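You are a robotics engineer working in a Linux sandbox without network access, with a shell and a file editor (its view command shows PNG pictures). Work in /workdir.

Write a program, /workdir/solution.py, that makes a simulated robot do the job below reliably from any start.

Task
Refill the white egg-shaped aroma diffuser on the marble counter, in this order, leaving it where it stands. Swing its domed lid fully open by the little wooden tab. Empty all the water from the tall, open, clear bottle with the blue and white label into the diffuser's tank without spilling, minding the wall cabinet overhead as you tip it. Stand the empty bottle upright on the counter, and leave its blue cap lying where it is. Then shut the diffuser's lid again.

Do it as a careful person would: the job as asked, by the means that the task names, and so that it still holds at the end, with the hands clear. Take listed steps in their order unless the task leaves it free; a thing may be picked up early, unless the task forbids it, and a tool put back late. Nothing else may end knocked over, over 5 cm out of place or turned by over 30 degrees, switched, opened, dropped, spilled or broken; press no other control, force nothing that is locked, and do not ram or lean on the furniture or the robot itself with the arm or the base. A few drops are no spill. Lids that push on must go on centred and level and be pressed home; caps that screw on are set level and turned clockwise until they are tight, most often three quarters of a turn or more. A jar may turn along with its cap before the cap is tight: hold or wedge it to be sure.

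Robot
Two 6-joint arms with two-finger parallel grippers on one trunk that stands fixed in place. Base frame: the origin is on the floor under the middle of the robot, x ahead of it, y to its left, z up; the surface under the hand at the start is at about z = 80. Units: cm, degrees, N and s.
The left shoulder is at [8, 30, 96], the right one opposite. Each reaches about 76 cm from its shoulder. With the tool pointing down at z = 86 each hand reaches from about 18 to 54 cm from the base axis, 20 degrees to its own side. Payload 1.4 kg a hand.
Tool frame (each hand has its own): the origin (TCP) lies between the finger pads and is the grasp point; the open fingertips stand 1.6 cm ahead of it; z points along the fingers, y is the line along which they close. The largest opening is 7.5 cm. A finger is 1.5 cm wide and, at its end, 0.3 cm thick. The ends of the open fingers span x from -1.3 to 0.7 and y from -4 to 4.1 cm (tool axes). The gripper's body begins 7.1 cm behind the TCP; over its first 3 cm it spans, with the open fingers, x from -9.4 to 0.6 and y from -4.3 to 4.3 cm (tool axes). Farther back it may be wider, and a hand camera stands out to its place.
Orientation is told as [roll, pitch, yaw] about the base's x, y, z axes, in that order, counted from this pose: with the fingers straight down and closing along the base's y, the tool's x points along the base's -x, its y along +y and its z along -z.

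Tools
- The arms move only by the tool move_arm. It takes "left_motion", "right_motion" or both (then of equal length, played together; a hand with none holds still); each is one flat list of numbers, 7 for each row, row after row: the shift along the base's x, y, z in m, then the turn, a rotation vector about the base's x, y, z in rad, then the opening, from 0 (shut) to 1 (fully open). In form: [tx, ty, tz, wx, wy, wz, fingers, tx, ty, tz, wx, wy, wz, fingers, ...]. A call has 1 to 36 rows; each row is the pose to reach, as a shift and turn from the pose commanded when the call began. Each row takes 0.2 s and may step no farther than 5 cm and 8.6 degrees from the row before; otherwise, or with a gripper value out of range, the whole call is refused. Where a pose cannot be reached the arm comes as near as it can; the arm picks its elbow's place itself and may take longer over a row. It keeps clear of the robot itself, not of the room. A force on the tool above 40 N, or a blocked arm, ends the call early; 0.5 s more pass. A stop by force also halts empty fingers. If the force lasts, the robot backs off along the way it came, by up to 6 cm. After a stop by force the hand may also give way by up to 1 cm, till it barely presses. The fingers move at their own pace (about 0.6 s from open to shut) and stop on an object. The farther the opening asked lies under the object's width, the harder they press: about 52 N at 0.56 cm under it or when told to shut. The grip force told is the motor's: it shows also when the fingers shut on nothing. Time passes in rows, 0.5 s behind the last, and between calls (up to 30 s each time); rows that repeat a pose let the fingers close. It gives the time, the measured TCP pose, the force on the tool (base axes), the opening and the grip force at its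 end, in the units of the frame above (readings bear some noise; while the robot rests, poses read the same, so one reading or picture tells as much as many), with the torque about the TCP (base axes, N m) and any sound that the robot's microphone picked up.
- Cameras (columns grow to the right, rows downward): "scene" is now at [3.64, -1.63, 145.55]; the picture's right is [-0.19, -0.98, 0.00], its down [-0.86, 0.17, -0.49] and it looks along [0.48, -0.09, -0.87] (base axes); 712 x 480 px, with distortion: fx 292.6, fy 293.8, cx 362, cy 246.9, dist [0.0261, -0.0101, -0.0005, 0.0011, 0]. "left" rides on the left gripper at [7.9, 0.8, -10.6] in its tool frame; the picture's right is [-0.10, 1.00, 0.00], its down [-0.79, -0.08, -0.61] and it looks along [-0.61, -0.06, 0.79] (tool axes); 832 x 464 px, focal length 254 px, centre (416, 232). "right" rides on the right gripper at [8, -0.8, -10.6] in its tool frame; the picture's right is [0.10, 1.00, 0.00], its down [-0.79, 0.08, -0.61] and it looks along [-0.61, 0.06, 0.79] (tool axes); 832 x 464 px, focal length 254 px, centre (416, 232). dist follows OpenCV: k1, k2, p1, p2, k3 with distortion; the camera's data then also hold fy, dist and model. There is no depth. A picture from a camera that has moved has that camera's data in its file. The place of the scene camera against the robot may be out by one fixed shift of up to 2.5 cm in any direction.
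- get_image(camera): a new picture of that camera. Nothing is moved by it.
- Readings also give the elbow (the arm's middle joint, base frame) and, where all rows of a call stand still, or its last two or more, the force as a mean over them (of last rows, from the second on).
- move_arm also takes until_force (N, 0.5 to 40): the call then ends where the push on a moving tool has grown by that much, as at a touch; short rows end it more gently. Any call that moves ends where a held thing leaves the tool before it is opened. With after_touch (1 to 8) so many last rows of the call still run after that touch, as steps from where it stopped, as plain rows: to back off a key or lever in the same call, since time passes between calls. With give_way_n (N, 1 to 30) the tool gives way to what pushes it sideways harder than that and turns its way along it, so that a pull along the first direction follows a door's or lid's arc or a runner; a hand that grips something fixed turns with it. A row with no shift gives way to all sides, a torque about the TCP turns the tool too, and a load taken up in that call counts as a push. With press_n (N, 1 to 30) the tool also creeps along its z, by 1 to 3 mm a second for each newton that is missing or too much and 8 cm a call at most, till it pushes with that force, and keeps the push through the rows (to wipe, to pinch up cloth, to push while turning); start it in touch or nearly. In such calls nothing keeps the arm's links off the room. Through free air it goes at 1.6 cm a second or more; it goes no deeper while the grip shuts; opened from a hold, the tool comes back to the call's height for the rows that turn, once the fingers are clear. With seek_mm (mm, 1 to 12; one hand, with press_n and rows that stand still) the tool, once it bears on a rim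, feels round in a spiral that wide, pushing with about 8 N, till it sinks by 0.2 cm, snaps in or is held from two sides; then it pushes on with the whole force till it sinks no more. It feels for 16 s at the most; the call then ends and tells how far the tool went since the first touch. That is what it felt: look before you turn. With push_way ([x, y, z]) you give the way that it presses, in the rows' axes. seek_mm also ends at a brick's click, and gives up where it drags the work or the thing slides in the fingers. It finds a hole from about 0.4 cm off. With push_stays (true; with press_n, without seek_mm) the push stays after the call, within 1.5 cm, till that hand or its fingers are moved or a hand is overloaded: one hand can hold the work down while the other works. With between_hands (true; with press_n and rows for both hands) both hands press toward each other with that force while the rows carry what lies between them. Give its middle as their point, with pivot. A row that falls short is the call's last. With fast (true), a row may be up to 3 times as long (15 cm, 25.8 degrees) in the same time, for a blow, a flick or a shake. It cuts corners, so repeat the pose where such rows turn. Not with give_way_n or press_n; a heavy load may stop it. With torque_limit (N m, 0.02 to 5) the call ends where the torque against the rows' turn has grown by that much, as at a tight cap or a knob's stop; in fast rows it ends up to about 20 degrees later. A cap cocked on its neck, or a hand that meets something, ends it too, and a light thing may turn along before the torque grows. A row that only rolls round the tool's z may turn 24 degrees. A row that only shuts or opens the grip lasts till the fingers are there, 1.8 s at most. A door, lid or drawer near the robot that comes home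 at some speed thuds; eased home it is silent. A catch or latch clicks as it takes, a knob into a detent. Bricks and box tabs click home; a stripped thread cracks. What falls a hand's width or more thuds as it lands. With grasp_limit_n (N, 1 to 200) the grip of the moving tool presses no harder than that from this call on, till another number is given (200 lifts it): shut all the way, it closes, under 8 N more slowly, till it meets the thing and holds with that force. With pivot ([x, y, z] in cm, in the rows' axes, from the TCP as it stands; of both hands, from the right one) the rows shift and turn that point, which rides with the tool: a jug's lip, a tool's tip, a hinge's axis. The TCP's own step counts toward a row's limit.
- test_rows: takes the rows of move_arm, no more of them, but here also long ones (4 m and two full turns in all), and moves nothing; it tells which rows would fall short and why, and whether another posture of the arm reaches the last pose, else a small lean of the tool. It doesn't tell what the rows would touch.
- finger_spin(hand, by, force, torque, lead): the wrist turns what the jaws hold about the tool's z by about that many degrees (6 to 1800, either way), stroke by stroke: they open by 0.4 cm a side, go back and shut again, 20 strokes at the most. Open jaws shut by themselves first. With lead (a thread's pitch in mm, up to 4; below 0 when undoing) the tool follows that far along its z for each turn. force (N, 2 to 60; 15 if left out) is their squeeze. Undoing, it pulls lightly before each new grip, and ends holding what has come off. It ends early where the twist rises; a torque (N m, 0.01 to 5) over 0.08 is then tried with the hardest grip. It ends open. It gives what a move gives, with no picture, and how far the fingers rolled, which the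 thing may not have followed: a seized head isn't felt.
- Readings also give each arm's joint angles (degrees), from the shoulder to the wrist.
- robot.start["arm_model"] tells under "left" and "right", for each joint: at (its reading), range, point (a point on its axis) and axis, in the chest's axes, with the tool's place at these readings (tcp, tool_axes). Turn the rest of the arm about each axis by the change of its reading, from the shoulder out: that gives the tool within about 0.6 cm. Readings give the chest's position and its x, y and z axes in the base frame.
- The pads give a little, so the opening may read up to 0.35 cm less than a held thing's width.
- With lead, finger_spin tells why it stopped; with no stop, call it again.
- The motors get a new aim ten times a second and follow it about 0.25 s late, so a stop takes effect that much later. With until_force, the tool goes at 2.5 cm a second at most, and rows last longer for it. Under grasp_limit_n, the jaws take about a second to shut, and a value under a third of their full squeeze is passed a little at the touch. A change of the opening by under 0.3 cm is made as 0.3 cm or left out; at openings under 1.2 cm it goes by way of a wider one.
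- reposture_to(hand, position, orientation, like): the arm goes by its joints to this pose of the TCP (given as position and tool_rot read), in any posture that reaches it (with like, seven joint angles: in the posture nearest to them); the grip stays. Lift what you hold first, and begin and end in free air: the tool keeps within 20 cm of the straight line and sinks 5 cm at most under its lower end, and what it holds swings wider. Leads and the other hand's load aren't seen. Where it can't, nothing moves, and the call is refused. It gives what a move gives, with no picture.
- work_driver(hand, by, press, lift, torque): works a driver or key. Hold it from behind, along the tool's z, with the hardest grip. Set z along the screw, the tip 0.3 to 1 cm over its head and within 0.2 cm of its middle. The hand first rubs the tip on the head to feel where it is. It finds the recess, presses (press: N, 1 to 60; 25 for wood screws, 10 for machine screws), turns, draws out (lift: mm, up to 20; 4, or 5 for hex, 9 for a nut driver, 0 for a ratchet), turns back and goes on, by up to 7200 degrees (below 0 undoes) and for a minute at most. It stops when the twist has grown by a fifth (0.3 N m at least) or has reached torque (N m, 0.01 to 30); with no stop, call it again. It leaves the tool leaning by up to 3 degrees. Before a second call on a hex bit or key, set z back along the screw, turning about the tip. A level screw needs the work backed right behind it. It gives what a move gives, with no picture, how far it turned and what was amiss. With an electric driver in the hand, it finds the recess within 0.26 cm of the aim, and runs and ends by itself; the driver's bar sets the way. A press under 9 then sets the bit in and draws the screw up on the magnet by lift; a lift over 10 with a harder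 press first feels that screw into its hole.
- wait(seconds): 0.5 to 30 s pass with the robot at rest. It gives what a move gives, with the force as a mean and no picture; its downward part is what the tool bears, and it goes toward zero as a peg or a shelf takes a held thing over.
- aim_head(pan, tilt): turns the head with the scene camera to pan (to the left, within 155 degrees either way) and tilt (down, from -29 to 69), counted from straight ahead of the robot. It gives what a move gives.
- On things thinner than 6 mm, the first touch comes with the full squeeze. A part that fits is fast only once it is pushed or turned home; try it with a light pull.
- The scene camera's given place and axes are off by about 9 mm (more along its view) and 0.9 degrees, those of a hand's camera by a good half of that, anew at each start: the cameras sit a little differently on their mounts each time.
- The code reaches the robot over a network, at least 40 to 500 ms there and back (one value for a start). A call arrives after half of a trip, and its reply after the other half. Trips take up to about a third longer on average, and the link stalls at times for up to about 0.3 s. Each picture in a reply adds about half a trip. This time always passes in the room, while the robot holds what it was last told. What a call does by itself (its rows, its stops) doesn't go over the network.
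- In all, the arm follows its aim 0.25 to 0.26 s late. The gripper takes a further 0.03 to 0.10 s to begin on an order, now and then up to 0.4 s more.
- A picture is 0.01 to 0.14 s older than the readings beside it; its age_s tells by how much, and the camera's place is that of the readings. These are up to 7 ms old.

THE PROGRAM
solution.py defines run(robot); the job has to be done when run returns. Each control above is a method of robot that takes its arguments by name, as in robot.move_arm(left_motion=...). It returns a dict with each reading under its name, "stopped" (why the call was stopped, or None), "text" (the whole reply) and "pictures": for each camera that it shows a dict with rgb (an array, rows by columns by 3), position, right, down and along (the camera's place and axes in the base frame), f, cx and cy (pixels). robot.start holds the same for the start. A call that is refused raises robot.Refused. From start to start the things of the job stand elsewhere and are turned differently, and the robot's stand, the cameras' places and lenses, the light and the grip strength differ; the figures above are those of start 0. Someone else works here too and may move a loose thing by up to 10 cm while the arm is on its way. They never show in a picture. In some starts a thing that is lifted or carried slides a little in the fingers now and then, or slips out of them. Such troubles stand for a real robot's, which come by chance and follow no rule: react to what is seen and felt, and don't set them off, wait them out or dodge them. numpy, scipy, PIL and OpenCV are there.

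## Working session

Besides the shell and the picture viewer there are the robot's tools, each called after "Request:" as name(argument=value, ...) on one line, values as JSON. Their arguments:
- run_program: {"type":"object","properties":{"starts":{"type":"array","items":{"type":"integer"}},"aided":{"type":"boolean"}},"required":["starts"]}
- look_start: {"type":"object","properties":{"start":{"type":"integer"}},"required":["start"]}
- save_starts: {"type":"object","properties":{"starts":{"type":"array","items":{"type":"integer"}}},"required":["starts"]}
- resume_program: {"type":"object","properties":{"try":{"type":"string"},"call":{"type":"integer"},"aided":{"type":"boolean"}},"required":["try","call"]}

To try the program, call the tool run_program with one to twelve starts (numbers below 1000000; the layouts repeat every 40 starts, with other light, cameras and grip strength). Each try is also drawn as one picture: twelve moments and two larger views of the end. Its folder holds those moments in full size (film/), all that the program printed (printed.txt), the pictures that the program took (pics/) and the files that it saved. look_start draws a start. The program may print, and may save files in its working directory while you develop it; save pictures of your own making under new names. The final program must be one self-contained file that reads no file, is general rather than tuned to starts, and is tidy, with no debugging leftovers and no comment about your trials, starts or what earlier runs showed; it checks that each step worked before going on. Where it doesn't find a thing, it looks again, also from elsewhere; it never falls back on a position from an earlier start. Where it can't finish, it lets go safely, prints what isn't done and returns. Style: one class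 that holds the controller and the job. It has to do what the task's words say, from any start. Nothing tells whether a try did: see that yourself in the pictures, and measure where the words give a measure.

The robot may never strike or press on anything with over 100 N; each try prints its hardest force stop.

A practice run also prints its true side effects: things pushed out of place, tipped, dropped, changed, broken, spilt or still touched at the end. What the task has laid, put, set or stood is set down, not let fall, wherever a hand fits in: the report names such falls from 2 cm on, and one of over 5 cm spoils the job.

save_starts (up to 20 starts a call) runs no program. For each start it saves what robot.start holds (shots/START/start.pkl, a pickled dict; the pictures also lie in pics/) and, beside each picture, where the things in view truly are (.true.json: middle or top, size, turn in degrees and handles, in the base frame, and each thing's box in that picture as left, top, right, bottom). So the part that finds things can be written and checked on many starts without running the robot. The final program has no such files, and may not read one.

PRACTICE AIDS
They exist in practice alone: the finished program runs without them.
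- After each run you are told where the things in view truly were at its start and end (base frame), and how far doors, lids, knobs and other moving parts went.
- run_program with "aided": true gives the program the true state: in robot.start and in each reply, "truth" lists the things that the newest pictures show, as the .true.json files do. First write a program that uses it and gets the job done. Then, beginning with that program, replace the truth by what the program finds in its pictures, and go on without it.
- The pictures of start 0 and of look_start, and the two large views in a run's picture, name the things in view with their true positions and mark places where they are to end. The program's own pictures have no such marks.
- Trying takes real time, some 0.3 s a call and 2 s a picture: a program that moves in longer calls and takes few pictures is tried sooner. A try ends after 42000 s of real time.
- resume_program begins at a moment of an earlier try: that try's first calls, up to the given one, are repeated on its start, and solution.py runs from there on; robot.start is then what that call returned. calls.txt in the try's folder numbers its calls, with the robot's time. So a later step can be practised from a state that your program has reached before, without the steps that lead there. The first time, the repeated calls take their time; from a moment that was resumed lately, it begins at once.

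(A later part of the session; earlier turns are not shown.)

```bash
cd /workdir; sed -n 1,200p src/10_vision.py
```

```text
    # ------------------------------------------------------------------ what is known

    def start_filter(self):
        """Lay out the state with the spread of each entry."""
        spreads = {"head": [1.6] * 3 + [0.6 * DEG] * 3, "wall": [5.0], "lid": [0.1 * DEG],
                   "diffuser": DIFFUSER_SPREAD, "bottle": BOTTLE_SPREAD}
        for hand in HANDS:
            spreads[hand + " joints"] = np.radians([0.7, 1, 1, 2.5, 2, 2.5])
            spreads[hand + " base"] = [1.3] * 3 + [0.7 * DEG] * 2
            spreads[hand + " rest"] = [0.12] * 3 + [0.2 * DEG] * 3
            spreads[hand + " mount"] = [0.4] * 3 + [0.3 * DEG] * 3
        ends = np.cumsum([len(s) for s in spreads.values()])
        self.part = {name: slice(end - len(s), end) for (name, s), end in zip(spreads.items(), ends)}
        self.spread = np.concatenate(list(spreads.values()))
        self.state = np.zeros(len(self.spread))
        self.cov = np.diag(self.spread ** 2)
        for hand in HANDS:
            # However the joints are off, the fingertips stay within millimetres of their reading.
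            slope = self.slopes(lambda x: self.tool(hand, x)[0], self.entries(self.arm_parts(hand)))
            gain = self.cov @ slope.T @ np.linalg.inv(slope @ self.cov @ slope.T + 0.5 ** 2 * np.eye(3))
            self.cov -= gain @ slope @ self.cov

    @staticmethod
    def arm_parts(hand):
        return [hand + " joints", hand + " base", hand + " rest"]

    def entries(self, names):
        return np.concatenate([np.arange(len(self.state))[self.part[name]] for name in names])

    def get(self, name, x=None):
        return (self.state if x is None else x)[self.part[name]]

    def reset(self, name, value, spread):
        """Forget a part of the state and start it anew."""
        part = self.part[name]
        self.state[part] = value
        self.cov[part, :] = self.cov[:, part] = 0
        self.cov[part, part] = np.diag(np.square(spread, dtype=float))

    def loosen(self, name, spread):
        """Allow for a part of the state having changed."""
        self.cov[self.part[name], self.part[name]] += np.diag(np.square(spread, dtype=float))

    def slopes(self, function, entries, x=None):
        x = self.state if x is None else x
        here = function(x)
        slope = np.zeros((len(here), len(x)))
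        for k in entries:
            nudged = x.copy()
            nudged[k] += 1e-4
            slope[:, k] = (function(nudged) - here) * 1e4
        return slope

    def arm(self, hand, q, x=None):
        """Where the arm truly is at the joint readings q."""
        base, rest = self.get(hand + " base", x), self.get(hand + " rest", x)
        arm, lean = forward(hand, q + self.get(hand + " joints", x)), tilted(base[3:])
        for name in ("shoulder", "elbow", "wrist", "knuckle", "tcp"):
            setattr(arm, name, (getattr(arm, name) - ARM_BASE[hand]) @ lean.T + ARM_BASE[hand] + base[:3] + rest[:3])
        arm.axes = turn(rest[3:]) @ lean @ arm.axes
        return arm

    def tool(self, hand, x=None):
        arm = self.arm(hand, self.joints[hand], x)
        return arm.tcp, arm.axes

    def solve(self, hand, tcp, axes):
        """The joint readings at which the tool truly has these poses."""
        base, rest = self.get(hand + " base"), self.get(hand + " rest")
        lean = tilted(base[3:])
        tcp = (tcp - ARM_BASE[hand] - base[:3] - rest[:3]) @ lean + ARM_BASE[hand]
        return inverse(hand, tcp, (turn(rest[3:]) @ lean).T @ axes) - self.get(hand + " joints")

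    def diffuser(self, x=None):
        d = self.get("diffuser", x)
        return d[:3] + COUNTER * UP, tilted(d[3:5]) @ about(2, d[5])

    def lid(self, x=None, angle=None):
        """The frame in which the lid's shape is that of the shut lid."""
        origin, axes = self.diffuser(x)
        swung = axes @ about(1, -(self.get("lid", x)[0] if angle is None else np.asarray(angle)))
        return origin + axes @ HINGE - swung @ HINGE, swung

    def bottle_in_hand(self, x=None):
        b = self.get("bottle", x)
        return b[:3].copy(), self.grip_axes @ tilted(b[3:])

    def bottle(self, x=None):
        """The middle of the bottle's foot, and its axes."""
        if self.holder is None:
            b = self.get("bottle", x)
            return b[:3] + COUNTER * UP, tilted(b[3:])
        tcp, axes = self.tool(self.holder, x)
        foot, held = self.bottle_in_hand(x)
        return tcp + axes @ foot, axes @ held

    def bottle_tilt(self):
        return math.acos(min(self.bottle()[1][2, 2], 1))

    # ------------------------------------------------------------------ pictures

    def view(self, camera, picture=None):
        """A new picture, as channels in which light and colour cast are mere offsets."""
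        picture = picture or self.robot.get_image(camera=camera)["pictures"][camera]
        for hand in {camera, self.holder} & set(HANDS):
            self.age_rest(hand)
        rgb = cv2.GaussianBlur(np.asarray(picture["rgb"], np.float32), (0, 0), 0.7)
        logs = np.log(rgb + 12)
        return SimpleNamespace(
            camera=camera, picture=picture, grey=rgb.mean(2), light=np.log(rgb.mean(2) + 12),
            warmth=logs[..., 0] - logs[..., 2], green=logs[..., 1] - logs[..., 0])

    def camera_pose(self, view, x=None):
        if view.camera == "scene":
            p, error = view.picture, self.get("head", x)
            return p["position"] + error[:3], np.column_stack([p["right"], p["down"], p["along"]]) @ turn(error[3:])
        tcp, axes = self.tool(view.camera, x)
        error = self.get(view.camera + " mount", x)
        return tcp + axes @ (CAMERA_PLACE[view.camera] + error[:3]), axes @ turn(error[3:]) @ CAMERA_AXES[view.camera]

    @staticmethod
    def project(view, pose, points):
        p = view.picture
        local = (points - pose[0]) @ pose[1]
        depth = np.maximum(local[..., 2], 0.5)
        x, y = local[..., 0] / depth, local[..., 1] / depth
        if "dist" in p:
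            k1, k2, p1, p2, k3 = p["dist"]
            rr = np.minimum(x * x + y * y, 3.0)
            gain = 1 + rr * (k1 + rr * (k2 + rr * k3))
            x, y = (x * gain + 2 * p1 * x * y + p2 * (rr + 2 * x * x), y * gain + p1 * (rr + 2 * y * y) + 2 * p2 * x * y)
        return np.stack([p["f"] * x + p["cx"], p.get("fy", p["f"]) * y + p["cy"]], -1)

    @staticmethod
    def sample(channel, pixels):
        return map_coordinates(channel, [pixels[..., 1], pixels[..., 0]], order=1, mode="nearest")

    @staticmethod
    def in_picture(view, pixels, border=3):
        rows, columns = view.grey.shape
        return ((pixels >= border) & (pixels < [columns - border, rows - border])).all(-1)

    @staticmethod
    def depth_inside(corners, pixels):
        """How far pixels lie inside the convex hull of some corners."""
        hull = cv2.convexHull(np.clip(corners, -5000, 5000).astype(np.float32))[:, 0].astype(float)
        along = unit(np.roll(hull, -1, 0) - hull)
        offset = pixels[:, None] - hull
        return (along[:, 0] * offset[..., 1] - along[:, 1] * offset[..., 0]).min(1)

    def frames(self, view, x=None):
        """The pose of each thing that has outlines; those of the diffuser's round parts tell nothing of its turn."""
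        body, lid, unturned = self.diffuser(x), self.lid(x), about(2, -self.get("diffuser", x)[5])
        frames = {"diffuser": (body[0], body[1] @ unturned), "lid": (lid[0], lid[1] @ unturned), "tab": lid, "bottle": self.bottle(x),
                  "wall": (np.array([self.get("wall", x)[0], 0, COUNTER]), np.eye(3))}
        if view.camera != "scene":
            frames["fingers"] = self.tool(view.camera, x)
        return frames

    def silhouette(self, view, pose, frame, corners, spacing):
        """Points and directions, in a thing's own frame, round the outline of a convex part of it."""
        world = corners @ frame[1].T + frame[0]
        if ((world - pose[0]) @ pose[1][:, 2]).min() < 1:
            return np.zeros((0, 3)), np.zeros((0, 3))
        pixels = self.project(view, pose, world).astype(np.float32)
        first = cv2.convexHull(pixels, returnPoints=False).ravel()
        second = np.roll(first, -1)
        lengths = np.linalg.norm(pixels[second] - pixels[first], axis=1)
        reach = np.r_[0, np.cumsum(lengths)]
        count = int(np.clip(reach[-1] / spacing, 8, 110))
        at = (np.arange(count) + 0.5) * reach[-1] / count
        k = np.searchsorted(reach, at) - 1
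        step = corners[second[k]] - corners[first[k]]
        return corners[first[k]] + step * ((at - reach[k]) / lengths[k])[:, None], unit(step)

    def outlines(self, view, things, x=None):
        """The outline points that the picture should show of these things."""
        pose, frames, found = self.camera_pose(view, x), self.frames(view, x), []

        def pixels_of(frame, points):
            return self.project(view, pose, points @ frames[frame][1].T + frames[frame][0])

        def add(frame, points, directions, kind, keep=True):
            keep = np.broadcast_to(keep, len(points))
            found.append((np.full(keep.sum(), frame), points[keep], directions[keep], np.broadcast_to(kind, len(points))[keep]))

        if "diffuser" in things:
            foot, body, dome = revolve(FOOT_PROFILE[1:]), revolve(BODY_PROFILE), revolve(DOME_PROFILE)
            tab = TAB_MIDDLE + TAB_HALF * np.array([[i, j, k] for i in (-1, 1) for j in (-1, 1) for k in (-1, 1)])
            hulls = {"foot": pixels_of("diffuser", foot), "body": pixels_of("diffuser", body),
                     "dome": pixels_of("lid", dome), "tab": pixels_of("tab", tab)}
            points, directions = self.silhouette(view, pose, frames["diffuser"], foot, 5)
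            add("diffuser", points, directions, COOLER, self.depth_inside(hulls["body"], pixels_of("diffuser", points)) < -3)
            for name, other, frame, corners in (("body", "dome", "diffuser", body), ("dome", "body", "lid", dome)):
                points, directions = self.silhouette(view, pose, frames[frame], corners, 5)
                pixels = pixels_of(frame, points)
                on_wood = self.depth_inside(hulls["foot"], pixels)
                add(frame, points, directions, np.where(on_wood > 0, WARMER, ANY_EDGE),
                    (np.abs(on_wood) > 2) & (self.depth_inside(hulls[other], pixels) < -1)
                    & (self.depth_inside(hulls["tab"], pixels) < -4))
```

```bash
cd /workdir; sed -n 200,385p src/10_vision.py
```

```text
                    & (self.depth_inside(hulls["tab"], pixels) < -4))
            points, directions = self.silhouette(view, pose, frames["tab"], tab, 2.5)
            pixels = pixels_of("tab", points)
            add("tab", points, directions, COOLER,
                self.depth_inside(hulls["foot"], pixels) < np.maximum(self.depth_inside(hulls["body"], pixels), -2))
        if "bottle" in things:
            eye = (pose[0] - frames["bottle"][0]) @ frames["bottle"][1]
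            for radius, height, count, kind in ((BOTTLE_RADIUS, BAND_LOW, 48, COOLER), (BOTTLE_RADIUS, BAND_HIGH, 48, WARMER),
                                                (BOTTLE_RADIUS, LABEL_TOP, 48, BLUE_LINE), (NECK_RADIUS, NECK_RING, 24, BLUE_LINE)):
                points = circle(radius, height, count)
                outward = unit(points * [1, 1, 0])
                facing = (outward * unit(eye - points)).sum(1)
                seen = (facing > 0.1) | (eye[2] > height + 3) if kind == BLUE_LINE else facing > 0.15
                add("bottle", points, np.cross(UP, outward), kind, seen)
            label = np.vstack([circle(BOTTLE_RADIUS, BAND_LOW, 48), circle(BOTTLE_RADIUS, LABEL_TOP, 48)])
            points, directions = self.silhouette(view, pose, frames["bottle"], label, 6)
            add("bottle", points, directions, ANY_EDGE, np.abs(directions[:, 2]) > 0.9)
        if "wall" in things:
            points = np.array([[0, y, TILE_HEIGHT] for y in np.arange(-40, 50, 2.5)])
            add("wall", points, np.tile([0.0, 1, 0], (len(points), 1)), TILE_EDGE)
        if "fingers" in things and view.camera != "scene":
            at = np.r_[np.linspace(0.1, 0.9, 7), 1.5, 2.5, np.linspace(3.2, 3.85, 4), np.linspace(4.1, 4.9, 7)]
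            at = at[at > 2] if self.width[view.camera] < 2.5 else at
            k = at.astype(int)
            for side in (1, -1):
                corners = (FINGER_OUTLINE + [0, self.width[view.camera] / 2, 0]) * [1, side, 1]
                step = corners[k + 1] - corners[k]
                add("fingers", corners[k] + step * (at - k)[:, None], side * unit(step), BRIGHTER)
        frame, point, direction, kind = (np.concatenate(column) for column in zip(*found))
        model = SimpleNamespace(frame=frame, point=point, direction=direction, kind=kind)
        keep = self.visible(view, pose, frames, model, x)
        return SimpleNamespace(**{key: value[keep] for key, value in vars(model).items()})

    @staticmethod
    def placed(frames, model, ahead=0.0):
        world = model.point + ahead * model.direction
        for name, (origin, axes) in frames.items():
            mine = model.frame == name
            world[mine] = world[mine] @ axes.T + origin
        return world

    def visible(self, view, pose, frames, model, x):
        """Which outline points neither a thing nor an arm hides."""
        world = self.placed(frames, model)
        pixels = self.project(view, pose, world)
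        keep = ((world - pose[0]) @ pose[1][:, 2] > 2) & self.in_picture(view, pixels, -40)
        distance = np.linalg.norm(pose[0] - world, axis=1)
        sight = unit(pose[0] - world)
        steps = np.minimum(np.r_[0.4, 0.8, 1.4, np.arange(2.2, 70, 1.6)], distance[:, None])
        ray = world[:, None] + steps[..., None] * sight[:, None]
        local = {name: (ray - origin) @ axes for name, (origin, axes) in frames.items()}
        for frame, profile in (("diffuser", BODY_PROFILE), ("diffuser", FOOT_PROFILE), ("lid", DOME_PROFILE)):
            keep &= profile_distance(profile, local[frame]).min(1) > -0.12
        keep &= (profile_distance(BOTTLE_PROFILE, local["bottle"]).min(1) > 0.2) | (model.frame == "bottle")
        for hand in HANDS:
            if hand == view.camera:
                tcp, axes = frames["fingers"]
                for corners in [PALM_HULL] + [(FINGER_HULL + [0, self.width[hand] / 2, 0]) * [1, s, 1] for s in (1, -1)]:
                    inside = self.depth_inside(self.project(view, pose, corners @ axes.T + tcp), pixels)
                    keep &= (inside < -4) | (model.frame == "fingers") | ((world - tcp) @ axes[:, 0] > 1.5)
            else:
                centres, radii = self.spheres(self.arm(hand, self.joints[hand], x), self.width[hand])
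                offset = centres - world[:, None]
                along = np.clip((offset * sight[:, None]).sum(-1), 0, distance[:, None])
                miss = np.linalg.norm(offset - along[..., None] * sight[:, None], axis=-1)
                keep &= (miss > np.maximum(radii, 0.8)).all(1) | (model.frame == "fingers")
        return keep

    def drawn(self, view, model, x, ahead=0.0):
        return self.project(view, self.camera_pose(view, x), self.placed(self.frames(view, x), model, ahead))

    def normals(self, view, model, x):
        pixels = self.drawn(view, model, x)
        along = unit(self.drawn(view, model, x, 0.02) - pixels)
        return pixels, np.column_stack([along[:, 1], -along[:, 0]])

    def find_edges(self, view, model, pixels, normals, reach):
        """For each outline point, how far along its normal its kind of edge lies, and whether there is one."""
        offsets = np.arange(-reach, reach + 0.01, 0.5)
        line = pixels[:, None] + normals[:, None] * offsets[:, None]

        def at(channel, shift):
            return self.sample(channel, line + shift * normals[:, None])

        warmer = at(view.warmth, 1.2) - at(view.warmth, -1.2)
        strength = np.choose(model.kind[:, None], [
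            -warmer, warmer, (at(view.warmth, -3) + at(view.warmth, 3)) / 2 - at(view.warmth, 0),
            2 * np.abs(at(view.light, 1) - at(view.light, -1)) + np.abs(warmer),
            3 * np.abs(at(view.green, 1.2) - at(view.green, -1.2)),
            (at(view.grey, 1) - at(view.grey, -1)) / 150 * (at(view.grey, -3) < 110)])
        rows = np.arange(len(pixels))
        best = np.clip(np.argmax(strength * (1 - 0.3 * (offsets / reach) ** 2), 1), 1, len(offsets) - 2)
        before, peak, after = (strength[rows, best + k] for k in (-1, 0, 1))
        curve = np.minimum(before - 2 * peak + after, -1e-6)
        shift = offsets[best] + 0.5 * np.clip(0.5 * (before - after) / curve, -1, 1)
        found = (peak > np.where(model.kind == BLUE_LINE, 0.08, 0.13)) & (peak >= 0.97 * np.maximum(before, after))
        return shift, found & self.in_picture(view, line[rows, best])

    def rough_fit(self, view, things, entries):
        """Search the filter's widest doubts for the state whose coloured outlines fall on coloured edges."""
        model = self.outlines(view, things)
        use = model.kind <= BLUE_LINE
        if use.sum() < 10:
            return self.state.copy()
        model = SimpleNamespace(**{key: value[use] for key, value in vars(model).items()})
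        pixels, normals = self.normals(view, model, self.state)
        values, vectors = np.linalg.eigh(self.cov)
        root = vectors * np.sqrt(np.maximum(values, 0))
        slope = self.slopes(lambda x: self.drawn(view, model, x).ravel(), entries) @ root
        _, sizes, modes = np.linalg.svd(slope, full_matrices=False)
        sizes, modes = sizes[:8] / math.sqrt(len(pixels)), modes[:8]
        moves, sign = slope @ modes.T, np.where(model.kind == COOLER, -1, 1)
        rows, columns = view.grey.shape
        best = np.zeros((1, len(modes)))
        for blur, width in ((5.0, 60.0), (3.5, 8.0), (2.0, 3.5), (1.5, 2.0)):
            smooth = cv2.GaussianBlur(view.warmth, (0, 0), blur)
            across, down = (cv2.Sobel(smooth, -1, i, 1 - i) * blur / 3.2 for i in (1, 0))
            valley = (cv2.GaussianBlur(view.warmth, (0, 0), 2.5 * blur) - smooth) * blur
            tries = best[self.random.integers(len(best), size=2000)]
            tries = tries + self.random.normal(size=tries.shape) * np.minimum(1.3, width / sizes)
            tries[:len(best)] = best
            at = np.rint(pixels + (tries @ moves.T).reshape(len(tries), -1, 2)).astype(int)
            u, v = np.clip(at[..., 0], 0, columns - 1), np.clip(at[..., 1], 0, rows - 1)
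            strength = np.where(model.kind == BLUE_LINE, valley[v, u],
                                sign * (across[v, u] * normals[:, 0] + down[v, u] * normals[:, 1]))
            score = (np.clip(strength, -0.15, 0.4) * self.in_picture(view, at)).sum(1) - 0.25 * (tries ** 2).sum(1)
            best = tries[np.argsort(-score)[:12]]
        return self.state + root @ modes.T @ best[0]

    def fit(self, view, things):
        """Fit the outlines of some things to a picture. Returns the new state, and how much of each outline was found."""
        if view.camera == "scene":
            names = ["head"]
        else:
            names = self.arm_parts(view.camera) + [view.camera + " mount"]
            things = tuple(things) + ("fingers",)
        if self.holder not in (None, view.camera):
            names += self.arm_parts(self.holder)
        entries = self.entries(names + [name for name in ("diffuser", "bottle", "wall") if name in things] + ["lid"])
        x, information = self.rough_fit(view, things, entries), np.linalg.inv(self.cov)
        unsure = view.camera != "scene" and np.diag(self.cov)[self.part[view.camera + " mount"]][1] > 0.04
        for reach in (6, 6, 5, 4, 3, 2.5, 2.5):
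            model = self.outlines(view, things, x)
            pixels, normals = self.normals(view, model, x)
            shift, found = self.find_edges(view, model, pixels, normals, reach)
            scale = np.full(len(shift), reach / 3.5)
            if unsure and reach > 4:
                fingers = model.kind == BRIGHTER
                far_shift, far_found = self.find_edges(view, model, pixels, normals, 20)
                shift[fingers], found[fingers], scale[fingers] = far_shift[fingers], far_found[fingers], 6
            slope = self.slopes(lambda y: (self.drawn(view, model, y) * normals).sum(1), entries, x)
            trust = found / np.where(model.kind == ANY_EDGE, 2.2, 1.2) ** 2
            step = np.zeros(len(x))
            for _ in range(4):
                weight = trust / (1 + ((shift - slope @ step) / scale) ** 2)
                total = information + slope.T @ (slope * weight[:, None])
                step = np.linalg.solve(total, slope.T @ (weight * shift) - information @ (x - self.state))
            x = x + step
        good = found & (np.abs(shift - slope @ step) < 1.3)
        due = self.in_picture(view, pixels) & ((model.kind != ANY_EDGE) | good)
        groups = {"diffuser": np.isin(model.frame, ("diffuser", "lid", "tab")), "bottle": model.frame == "bottle", "tab": model.frame == "tab"}
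        return SimpleNamespace(state=x, cov=np.linalg.inv(total), model=model, good=good,
                               found={name: int((good & mine).sum()) for name, mine in groups.items()},
                               due={name: int((due & mine).sum()) for name, mine in groups.items()})

    @staticmethod
    def shows(fit, name):
        return fit.found[name] >= max(20, 0.55 * fit.due[name])

    def hides(self, view, name):
        """Whether too little of a thing could show in a picture to tell if it is there."""
        model = self.outlines(view, (name,))
        return (self.in_picture(view, self.drawn(view, model, self.state)) & (model.kind != ANY_EDGE) & (model.frame != "tab")).sum() < 20

    def track(self, view, name):
        """Whether a picture shows a thing about where it is expected; if so, the filter learns from the picture."""
        things, kept = THINGS + ("wall",), (self.state.copy(), self.cov.copy())
        fit, held = self.fit(view, things), name == "bottle" and self.holder
        if fit.found[name] < 0.85 * fit.due[name] and not self.hides(view, name):
            self.loosen(name, SLIP if held else NUDGE[name])
            for slide in SLIDES if held and not self.shows(fit, name) else (0,):
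                self.get(name)[:3] = self.get(name, kept[0])[:3] - slide * self.grip_axes[:, 2]
                nudged = self.fit(view, things)
                if nudged.found[name] > 1.12 * fit.found[name] + 5:
                    fit = nudged
        self.note("track", view, name, fit)
```

```bash
cd /workdir; cat src/20_motion.py src/30_plan.py
```

```text
    # ------------------------------------------------------------------ moving

    def read(self, reply):
        for hand in HANDS:
            axes = Rotation.from_euler("xyz", reply[hand + "_tool_rot"], degrees=True).as_matrix() @ TOOL_DOWN
            told = np.radians(np.delete(reply[hand + "_joint angles"], 2))
            exact = inverse(hand, np.array(reply[hand + "_position"]), axes)
            self.joints[hand] = exact if np.abs(exact - told).max() < 0.25 * DEG else told
            self.width[hand] = reply[hand + "_gripper_width"]

    def send(self, hand, path, **options):
        """Command a row for each posture; tell whether all of them ran."""
        while len(path):
            start, aim = forward(hand, self.command[hand]), forward(hand, path)
            turns = turn_vector(aim.axes @ start.axes.T)
            count = min(36, np.argmax(np.r_[np.linalg.norm(turns, axis=1), math.pi] > 110 * DEG))
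            rows = np.column_stack([(aim.tcp - start.tcp) / 100, turns, np.full(len(path), self.opening[hand] / FULL_OPENING)])
            reply = self.robot.move_arm(**{hand + "_motion": rows[:count].ravel().tolist()}, **options)
            self.read(reply)
            if reply["stopped"] or "out of reach" in reply["text"]:
                self.command[hand] = self.joints[hand].copy()
                if self.holder == hand and "left the tool" in str(reply["stopped"]):
                    self.let_go()
                    raise Trouble("the bottle slipped out of the fingers")
                return False
            self.command[hand], path = path[count - 1], path[count:]
        return True

    def lead(self, hand, postures):
        """Go through some postures, one a row, leading each joint by its sag and its friction."""
        lead, rows = self.command[hand] - self.sag[hand] - self.joints[hand], []
        for posture, step in zip(postures, np.diff(postures, axis=0, prepend=self.joints[hand][None])):
            lead = np.clip(lead + 4 * step, -friction(posture), friction(posture))
            rows.append(np.clip(posture + self.sag[hand] + lead, JOINT_LOW - 3 * DEG, JOINT_HIGH + 3 * DEG))
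        if not self.send(hand, np.array([(self.command[hand] + rows[0]) / 2] + rows)):
            self.give_way(hand)

    def give_way(self, hand):
        """Take the push off an arm that something holds back, and remember where that was."""
        self.stops[hand].append(self.joints[hand].copy())
        self.sag[hand] = np.zeros(6)
        self.send(hand, np.linspace(self.command[hand], self.joints[hand], 5)[1:])
        raise Trouble(f"the {hand} arm was held back on its way")

    def follow(self, hand, path, speed=15.0):
        """Go through some postures at up to that many cm a second."""
        path = np.vstack([self.joints[hand], path])
        path = along(path, np.linspace(0, 1, 20 * len(path) - 19))
        arm = forward(hand, path)
        turns = np.linalg.norm(turn_vector(arm.axes[1:] @ arm.axes[:-1].transpose(0, 2, 1)), axis=1)
        steps = np.maximum(np.linalg.norm(np.diff(arm.tcp, axis=0), axis=1), turns * 28)
        reach = np.r_[0, np.cumsum(steps + 1e-9)]
        count = math.ceil(reach[-1] / (0.2 * speed)) + 2
        pace = np.minimum(np.minimum(np.arange(count), np.arange(count)[::-1]) + 1, 3)
        self.lead(hand, along(path, np.interp(np.cumsum(pace) / pace.sum() * reach[-1], reach, np.linspace(0, 1, len(path)))))

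    @staticmethod
    def apart(hand, one, another):
        return np.linalg.norm(forward(hand, one).tcp - forward(hand, another).tcp)

    def miss(self, hand, goal):
        return self.apart(hand, goal, self.joints[hand])

    def settle(self, hand, goal, tolerance=0.2):
        """Correct a hand in free air till its readings show a posture."""
        for _ in range(3):
            if self.miss(hand, goal) < tolerance and np.abs(goal - self.joints[hand]).max() < 1.5 * DEG:
                return
            self.note_sag(hand)
            self.follow(hand, goal, 4.0)

    def note_sag(self, hand, limit=3.5):
        """Put what friction can't explain of the joints' lag down to the load, up to a limit in cm."""
        q = self.joints[hand]
        self.sag[hand] = np.clip(self.sag[hand], self.command[hand] - q - friction(q), self.command[hand] - q + friction(q))
        if self.miss(hand, q + self.sag[hand]) > limit or np.abs(self.sag[hand]).max() > 2 * DEG * limit:
            self.give_way(hand)

    def push(self, hand, path, tries, speed=4.0):
        """Follow a short path against a resistance, pushing harder as long as the hand stays behind."""
        goal = forward(hand, path[-1]).tcp
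        way = unit(goal - forward(hand, path[0]).tcp)
        for _ in range(tries):
            self.follow(hand, path, speed)
            path = path[-1:]
            self.note("push", hand, 0, path[0])
            if (goal - forward(hand, self.joints[hand]).tcp) @ way < 0.8:
                break
            self.note_sag(hand, 6.0)
        self.sag[hand] = np.zeros(6)

    def grip(self, hand, opening, **options):
        if opening != self.opening[hand]:
            self.opening[hand] = opening
            self.send(hand, np.tile(self.command[hand], (4, 1)), **options)

    # ------------------------------------------------------------------ clearance

    @staticmethod
    def spheres(arm, width, held=None):
        """Centres and radii of balls that together hold the arm, its hand and a bottle in it."""
        finger = FINGER_BALLS + [0, width / 2, 0, 0]
        balls = np.vstack([np.stack([finger, finger * [1, -1, 1, 1]], 1).reshape(-1, 4), HAND_BALLS])
        links = [(arm.knuckle + 4.5 * arm.motor, 3.5), (arm.knuckle + 7.5 * arm.motor, 3.8), (arm.elbow, 6.5),
                 (arm.wrist + 1.2 * arm.motor, 5.1), ((arm.wrist + arm.knuckle) / 2 + 2 * arm.motor, 3.5)]
        links += [(arm.elbow + (arm.wrist - arm.elbow) * t + 2.5 * (1 - t) * UP, 4.6) for t in (0.25, 0.45, 0.65, 0.85)]
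        tcp, axes = arm.tcp[..., None, :], np.swapaxes(arm.axes, -1, -2)
        centres = [tcp + balls[:, :3] @ axes, np.stack([centre for centre, _ in links], -2)]
        radii = [balls[:, 3], [radius for _, radius in links]]
        if held is not None:
            centres.append(tcp + (held[0] + BOTTLE_BALLS[:, :3] @ held[1].T) @ axes)
            radii.append(BOTTLE_BALLS[:, 3])
        return np.concatenate(centres, -2), np.concatenate(radii)

    def from_clutter(self, points):
        cells = np.moveaxis(points - MAP_CORNER, -1, 0)
        return map_coordinates(self.clutter, cells, order=1, mode="nearest")

    def from_lid(self, points, angle=None):
        origin, axes = self.lid(angle=angle)
        points = (points - origin) @ axes
        return np.minimum(profile_distance(DOME_PROFILE, points), box_distance(TAB_MIDDLE, TAB_HALF, points))

    def from_diffuser(self, points, angle=None):
        origin, axes = self.diffuser()
        body = (points - origin) @ axes
        return np.minimum.reduce([profile_distance(FOOT_PROFILE, body), profile_distance(BODY_PROFILE, body), self.from_lid(points, angle)])

    def from_bottle(self, points):
        foot, axes = self.bottle()
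        return profile_distance(BOTTLE_PROFILE, (points - foot) @ axes)

    def gaps(self, hand, q, width=None, held=None, bottle=True, swinging=None, finger=0, pouring=False):
        """How clear the arm is of everything in each of these postures.

        held is the pose in the hand of a bottle yet to be taken; bottle=False leaves the bottle out;
        swinging is the lid's angle while the fingertips, or that of one finger, work at it;
        pouring lets the bottle close to the tank.
        """
        held = self.bottle_in_hand() if held is None and bottle and self.holder == hand else held
        centres, radii = self.spheres(self.arm(hand, q), self.opening[hand] if width is None else width, held)
        wall, number = self.get("wall")[0], np.arange(len(radii))
        tips = (number < TIP_BALLS) & (finger * (-1) ** number >= 0)
        other = self.arm(OTHER[hand], self.joints[OTHER[hand]])
        cabinet = np.array([wall, 0, COUNTER + CABINET_HEIGHT + 40]), np.array([CABINET_DEPTH + 1, 90, 41])
        distances = [centres[..., 2] - COUNTER + 0.8, centres[..., 1] - self.side_wall,
                     wall - centres[..., 0] + np.where(tips, TILE_THICKNESS, -0.3), box_distance(*cabinet, centres),
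                     *(box_distance(*box, np.abs(centres)) for box in TRUNK), self.from_clutter(centres),
                     np.linalg.norm(centres - (other.knuckle + other.tcp) / 2, axis=-1) - 13]
        if pouring:
            in_bottle = number >= len(radii) - len(BOTTLE_BALLS)
            distances += [self.from_diffuser(centres) + 9 * in_bottle, self.from_lid(centres) + 0.6 * in_bottle]
        elif swinging is None:
            distances.append(self.from_diffuser(centres))
        else:
            distances.append(self.from_diffuser(centres, swinging) + 0.6 + 9 * tips)
        if bottle and held is None:
            distances.append(self.from_bottle(centres))
        return (np.minimum.reduce(distances) - radii).min(-1)

    def wariness(self, hand, q):
        """A cost for coming near the postures in which the arm has been stopped."""
        return sum(12 * np.exp(-(((q - stop) / (15 * DEG)) ** 2).sum(-1)) for stop in self.stops[hand])

    def strain(self, hand, q, least=0.5, **case):
        """The cost of postures: how near they come to things, to the ends of the joints and to a straight elbow."""
        stretch = np.maximum(2 - q[..., 2] / JOINT_LOW[2], 0)
        cost = shortfall(joint_room(q), 6 * DEG) + 4 * stretch ** 2 + self.wariness(hand, q)
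        able = cost < 1000
        cost[able] += shortfall(self.gaps(hand, q[able], **case) - least, 2.5 - least, 1.6)
        return cost

    def route(self, hand, start, goal, spread, postures=lambda q: q):
        """Postures from start to goal, by way of two points chosen for a short and clear path."""
        ends = np.array([start, goal])
        floor = min(0.8, self.gaps(hand, postures(ends)).min() - 0.3)
        for attempt in range(4):
            vias, width = along(ends, [1 / 3, 2 / 3]), np.array([spread, spread]) * (1 + 0.4 * attempt)
            for turn_of_search in range(9):
                tries = vias + width * self.random.normal(size=(200, 2, len(start)))
                tries[0] = vias
                lines = np.concatenate([np.tile(ends[:1], (200, 1, 1)), tries, np.tile(ends[1:], (200, 1, 1))], 1)
                q = postures(along(lines, np.linspace(0, 1, 31)))
                arm, gaps, room = forward(hand, q), self.gaps(hand, q), joint_room(q)
                steps = sum(np.linalg.norm(np.diff(p, axis=1), axis=-1) for p in (arm.tcp, arm.knuckle, 8 * q))
                worry = (1 + np.maximum(3 - gaps, 0) ** 2 + 60 * np.maximum(floor + 0.4 - gaps, 0)
                         + 600 * np.maximum(DEG - room, 0) + self.wariness(hand, q))
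                order = np.argsort(((steps + 1) * np.maximum(worry[:, 1:], worry[:, :-1])).sum(1))
                vias, width = tries[order[0]], 0.3 * width + 0.6 * tries[order[:15]].std(0)
                if turn_of_search == 0 and order[0] == 0 and gaps[0].min() > 3:
                    break
            q = postures(along(lines[order[0]], np.linspace(0, 1, 61)))
            if self.gaps(hand, q).min() > floor and joint_room(q).min() > min(0, joint_room(q[[0, -1]]).min() - 0.001):
                return q
        raise Trouble(f"no clear way for the {hand} arm")

    # ------------------------------------------------------------------ planning for the lid

    @staticmethod
    def on_tab(points, angle, way):
        """Where in the lid's frame each set of fingertip points bears on the tab, and how doubtful that is.

        way is 1 for the tab's underside and -1 for its top.
        """
        tip = np.tile(TAB_MIDDLE, (len(points), 1))

        def top(slack):
            outside = np.maximum(points[..., 0] + tip[:, :1] - TAB_MIDDLE[0] - TAB_HALF[0], np.abs(points[..., 1]) - TAB_HALF[1])
            return (way * points[..., 2] - 3 * np.maximum(outside - slack, 0)).max(1)

        for _ in range(4):
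            tip[:, 2] = TAB_MIDDLE[2] - way * (TAB_HALF[2] + top(0))
            placed = points + tip[:, None]
            gap = profile_distance(DOME_PROFILE, placed).min(1)
            if angle < 20 * DEG:
                below = (placed - HINGE) @ about(1, -angle).T + HINGE
                gap = np.minimum(gap, profile_distance(BODY_PROFILE, below).min(1))
            tip[:, 0] = np.clip(tip[:, 0] + 0.15 - gap, 4.4, 7.0)
        return tip, top(0.15) - top(-0.6) + 3 * np.maximum(0.05 - gap, 0)

    @staticmethod
    def on_dome(points, spot):
        """Where in the lid's frame each set of fingertip points bears on a spot of the dome, and how doubtful that is."""
        def top(slack):
            surface = np.interp(np.linalg.norm(points[..., :2] + spot, axis=-1) - slack, *DOME_PROFILE[::-1].T, right=0)
            return (surface - points[..., 2]).max(1)

        return np.outer(top(0), UP) + [*spot, 0], top(0.25) - top(-0.25)

    def on_lid(self, plan, axes, angle):
        """For each set of tool axes, the TCP at which the fingertips bear on the lid as planned, and how doubtful that is."""
        origin, lid_axes = self.lid(angle=angle)
        points = FINGERTIP_POINTS - FINGERTIP
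        points[:, 1] *= plan.finger * points[:, 1] >= 0
        points = points @ np.swapaxes(lid_axes.T @ axes, -1, -2)
        tip, doubt = self.on_dome(points, plan.spot) if plan.spot else self.on_tab(points, angle, plan.way)
        return origin + tip @ lid_axes.T - axes @ plan.tip, doubt

    def swing_costs(self, plan, axes, angle):
        """What it costs to push the lid as planned, at one of its angles, with each of some sets of tool axes."""
        hand, (origin, lid_axes) = plan.hand, self.lid(angle=angle)
        tip = [*plan.spot, DOME_PROFILE[2, 1]] if plan.spot else TAB_MIDDLE + [0.2, 0, -0.5 * plan.way]
        rough = self.solve(hand, origin + lid_axes @ tip - axes @ plan.tip, axes)
        able = (joint_room(rough) > -3 * DEG) & (plan.way * axes[:, :, 2] @ lid_axes[:, 2] > -0.8)
        costs = np.full(len(axes), 2000.0)
        if able.any():
            tcp, doubt = self.on_lid(plan, axes[able], angle)
            lid = max(angle, self.get("lid")[0]) if plan.way > 0 else angle
            costs[able] = (3 * doubt ** 2 + 1000 * (doubt > 2.2) + (np.linalg.norm(tcp - ARM_BASE[hand], axis=1) / 70) ** 3
                           + self.strain(hand, self.solve(hand, tcp, axes[able]), width=plan.opening, swinging=lid,
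                                         finger=plan.finger, bottle=plan.bottle))
        return costs * (3 if angle == plan.angles[0] else 1)

    def plan_swing(self, start, end, bottle=True):
        """The hand, the touch and the hand's turn at each angle that best push the lid from start to end."""
        way, plans = np.sign(end - start), []
        angles = np.linspace(start, end, math.ceil(abs(end - start) / (10.6 * DEG)) + 1)
        choices = np.radians(grid(np.arange(-72, 89, 8), np.arange(-16, 65, 8), np.arange(-108, 109, 12)))
        axes = tool_axes(*choices.reshape(-1, 3).T)
        for spot, finger in LIFTING if way > 0 else SHUTTING:
            for hand in HANDS:
                plan = SimpleNamespace(hand=hand, spot=spot, finger=finger, way=way, angles=angles, bottle=bottle,
                                       opening=abs(finger) * FULL_OPENING, tip=FINGERTIP + [0, finger * FULL_OPENING / 2, 0])
                layers = np.array([self.swing_costs(plan, axes, angle) for angle in angles])
                cells, plan.cost = cheapest_path(layers.reshape((-1,) + choices.shape[:-1]), [0.4, 0.4, 0.15])
                plan.turns = choices[tuple(cells.T)]
                plans.append(plan)
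            plan = min(plans, key=lambda plan: plan.cost)
            if plan.cost < EASY:
                break
        plan.turns = smoothed(plan.turns, lambda turns: np.mean(
            [self.swing_costs(plan, tool_axes(*one[:, None]), angle) for one, angle in zip(turns, angles)]))
        return plan

    def swing_postures(self, plan, angles, leads=0.0):
        """The postures of a swing at these angles of the lid, with the fingertips that far ahead of the touch."""
        postures = []
        for angle, lead in np.broadcast(angles, leads):
            at = np.clip((angle - plan.angles[0]) / (plan.angles[-1] - plan.angles[0]), 0, 1)
            axes = tool_axes(*along(plan.turns, [at]).T)
            tcp = self.on_lid(plan, axes, angle)[0] + lead * plan.way * self.lid(angle=angle)[1][:, 2]
            postures.append(self.solve(plan.hand, tcp, axes)[0])
        return np.array(postures)

    def fully_open(self):
        """The angle at which the lid meets its stop, or the wall if that comes first."""
        angles = np.linspace(LID_OPEN, math.pi / 2, 16)
        origin, axes = self.lid(angle=angles)
        reach = (origin[:, None] + revolve(DOME_PROFILE) @ np.swapaxes(axes, 1, 2))[..., 0].max(1)
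        return angles[reach < self.get("wall")[0] + TILE_THICKNESS].max(initial=angles[-1])

    def way_out(self, hand, q):
        """The shifts, by two straight legs, that best get the fingers clear of the diffuser and the arm of the standing bottle."""
        arm, ends = self.arm(hand, q), [np.zeros(3)]
        fingers = arm.tcp + (FINGERTIP_POINTS + np.sign(FINGERTIP_POINTS) * [0, self.opening[hand] / 2, 0]) @ arm.axes.T
        centres, radii = self.spheres(arm, self.opening[hand])
        clear_of_bottle = (self.from_bottle(centres) - radii).min() > 0.5
        for length in (2.2, 3.2):
            lengths = np.linspace(0, length, 8)[1:]
            shifts = ends[-1] + unit(self.random.normal(size=(400, 1, 3))) * lengths[:, None]
            free = np.minimum(self.from_diffuser(fingers + shifts[..., None, :]).min(-1),
                              (self.from_bottle(centres + shifts[..., None, :]) - radii).min(-1) + 0.4)
            strain = self.strain(hand, self.shifted(hand, q, shifts), swinging=self.get("lid")[0], bottle=clear_of_bottle)
            ease = (free / (lengths + 0.6)).min(1)
            ends.append(shifts[np.argmax(ease + 5 * np.minimum(ease, 0.2) - 0.18 * strain.mean(1)), -1])
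        return np.array(ends[1:])

    def shifted(self, hand, q, shifts):
        """The postures in which the tool is shifted from where it is in another."""
        arm = self.arm(hand, q)
        return self.solve(hand, arm.tcp + shifts, arm.axes)

    # ------------------------------------------------------------------ planning for the bottle

    @staticmethod
    def held_by(grip):
        """The bottle's foot and axes in the hand that has taken it in one of the GRIPS."""
        axes = tool_axes(0, grip[0], 0).T
        return axes @ [0, 0, -grip[1]], axes

    def holding(self, hand, held, foot, axes):
        """The postures that give a held bottle these poses."""
        tool = axes @ held[1].T
        return self.solve(hand, foot - rotate(tool, held[0]), tool)

    def beside(self, hand, held, foot, approach, share):
        """The postures that lie that share of an approach (heading, length, rise) short of holding an upright bottle."""
        share, axes = np.asarray(share)[..., None], about(2, approach[..., 0])
        shift = share ** 2 * approach[..., 2:] * UP - share * approach[..., 1:2] * axes[..., 0]
        return self.holding(hand, held, foot + shift, axes)

    def standing_costs(self, hand, held, places):
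        """For each place on the counter, the cost and approach of the best way to take or leave the bottle there."""
        approaches = np.array([[heading * DEG, *way] for heading in range(-100, 101, 8) for way in APPROACHES])
        feet = np.column_stack([places, np.full(len(places), COUNTER)])[:, None]
        cost = sum(self.strain(hand, self.beside(hand, held, feet + lift * UP, approaches, share), width=FULL_OPENING, bottle=False)
                   for share, lift in ((0, 0), (0.5, 0), (1, 0), (0, LIFT)))
        cost += 0.5 * (self.beside(hand, held, feet, approaches, 0)[..., 4] - math.pi / 2) ** 2 + 0.7 * approaches[:, 2]
        return cost.min(1), approaches[cost.argmin(1)]

    def pour_postures(self, hand, held, stages, choices):
        """Postures at rows of POUR, for choices of heading, way of tipping from it, extra height and shift aside."""
        tilt, short, height, carry = np.moveaxis(stages, -1, 0)[:4]
        heading, side, extra, aside = np.moveaxis(choices, -1, 0)
        toward = about(2, heading + side)
        tipped = toward @ about(1, tilt)
        origin, axes = self.diffuser()
        offset = np.stack([-short - carry * extra, aside, height + extra], -1)
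        lip = origin + axes @ (BODY_PROFILE[-1, 1] * UP) + rotate(toward, offset)
        return self.holding(hand, held, lip - tipped @ LIP, tipped @ about(2, -side))

    def plan_pour(self, hand, held):
        """The best way for this hand to tip the bottle over the open tank."""
        def costs(stage, choices):
            risk = choices[..., 2] * (1 + 0.2 * choices[..., 2]) + choices[..., 3] ** 2 + 0.4 * np.cos(choices[..., 1]) ** 2
            return risk * stage[4] + self.strain(
                hand, self.pour_postures(hand, held, stage, choices), least=stage[5], width=2 * BOTTLE_RADIUS, held=held, pouring=True)

        choices = grid(np.radians(np.arange(-100, 101, 10)), np.radians(np.arange(-90, 91, 10)),
                       [0, 1, 2.2, 4, 6], [-1.6, -0.8, 0, 0.8, 1.6])
        cells, cost = cheapest_path(np.array([costs(stage, choices) for stage in POUR]), [0.4, 0.4, 0.1, 0.2])
        path = smoothed(choices[tuple(cells.T)], lambda path: np.mean([costs(stage, one[None]) for stage, one in zip(POUR, path)]))
        overhang = ((PALM_HULL - held[0]) @ held[1][:, 2]).max() - BOTTLE_HEIGHT
        return SimpleNamespace(choices=path, cost=cost + 2 * max(overhang - 0.9, 0) ** 2)
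```

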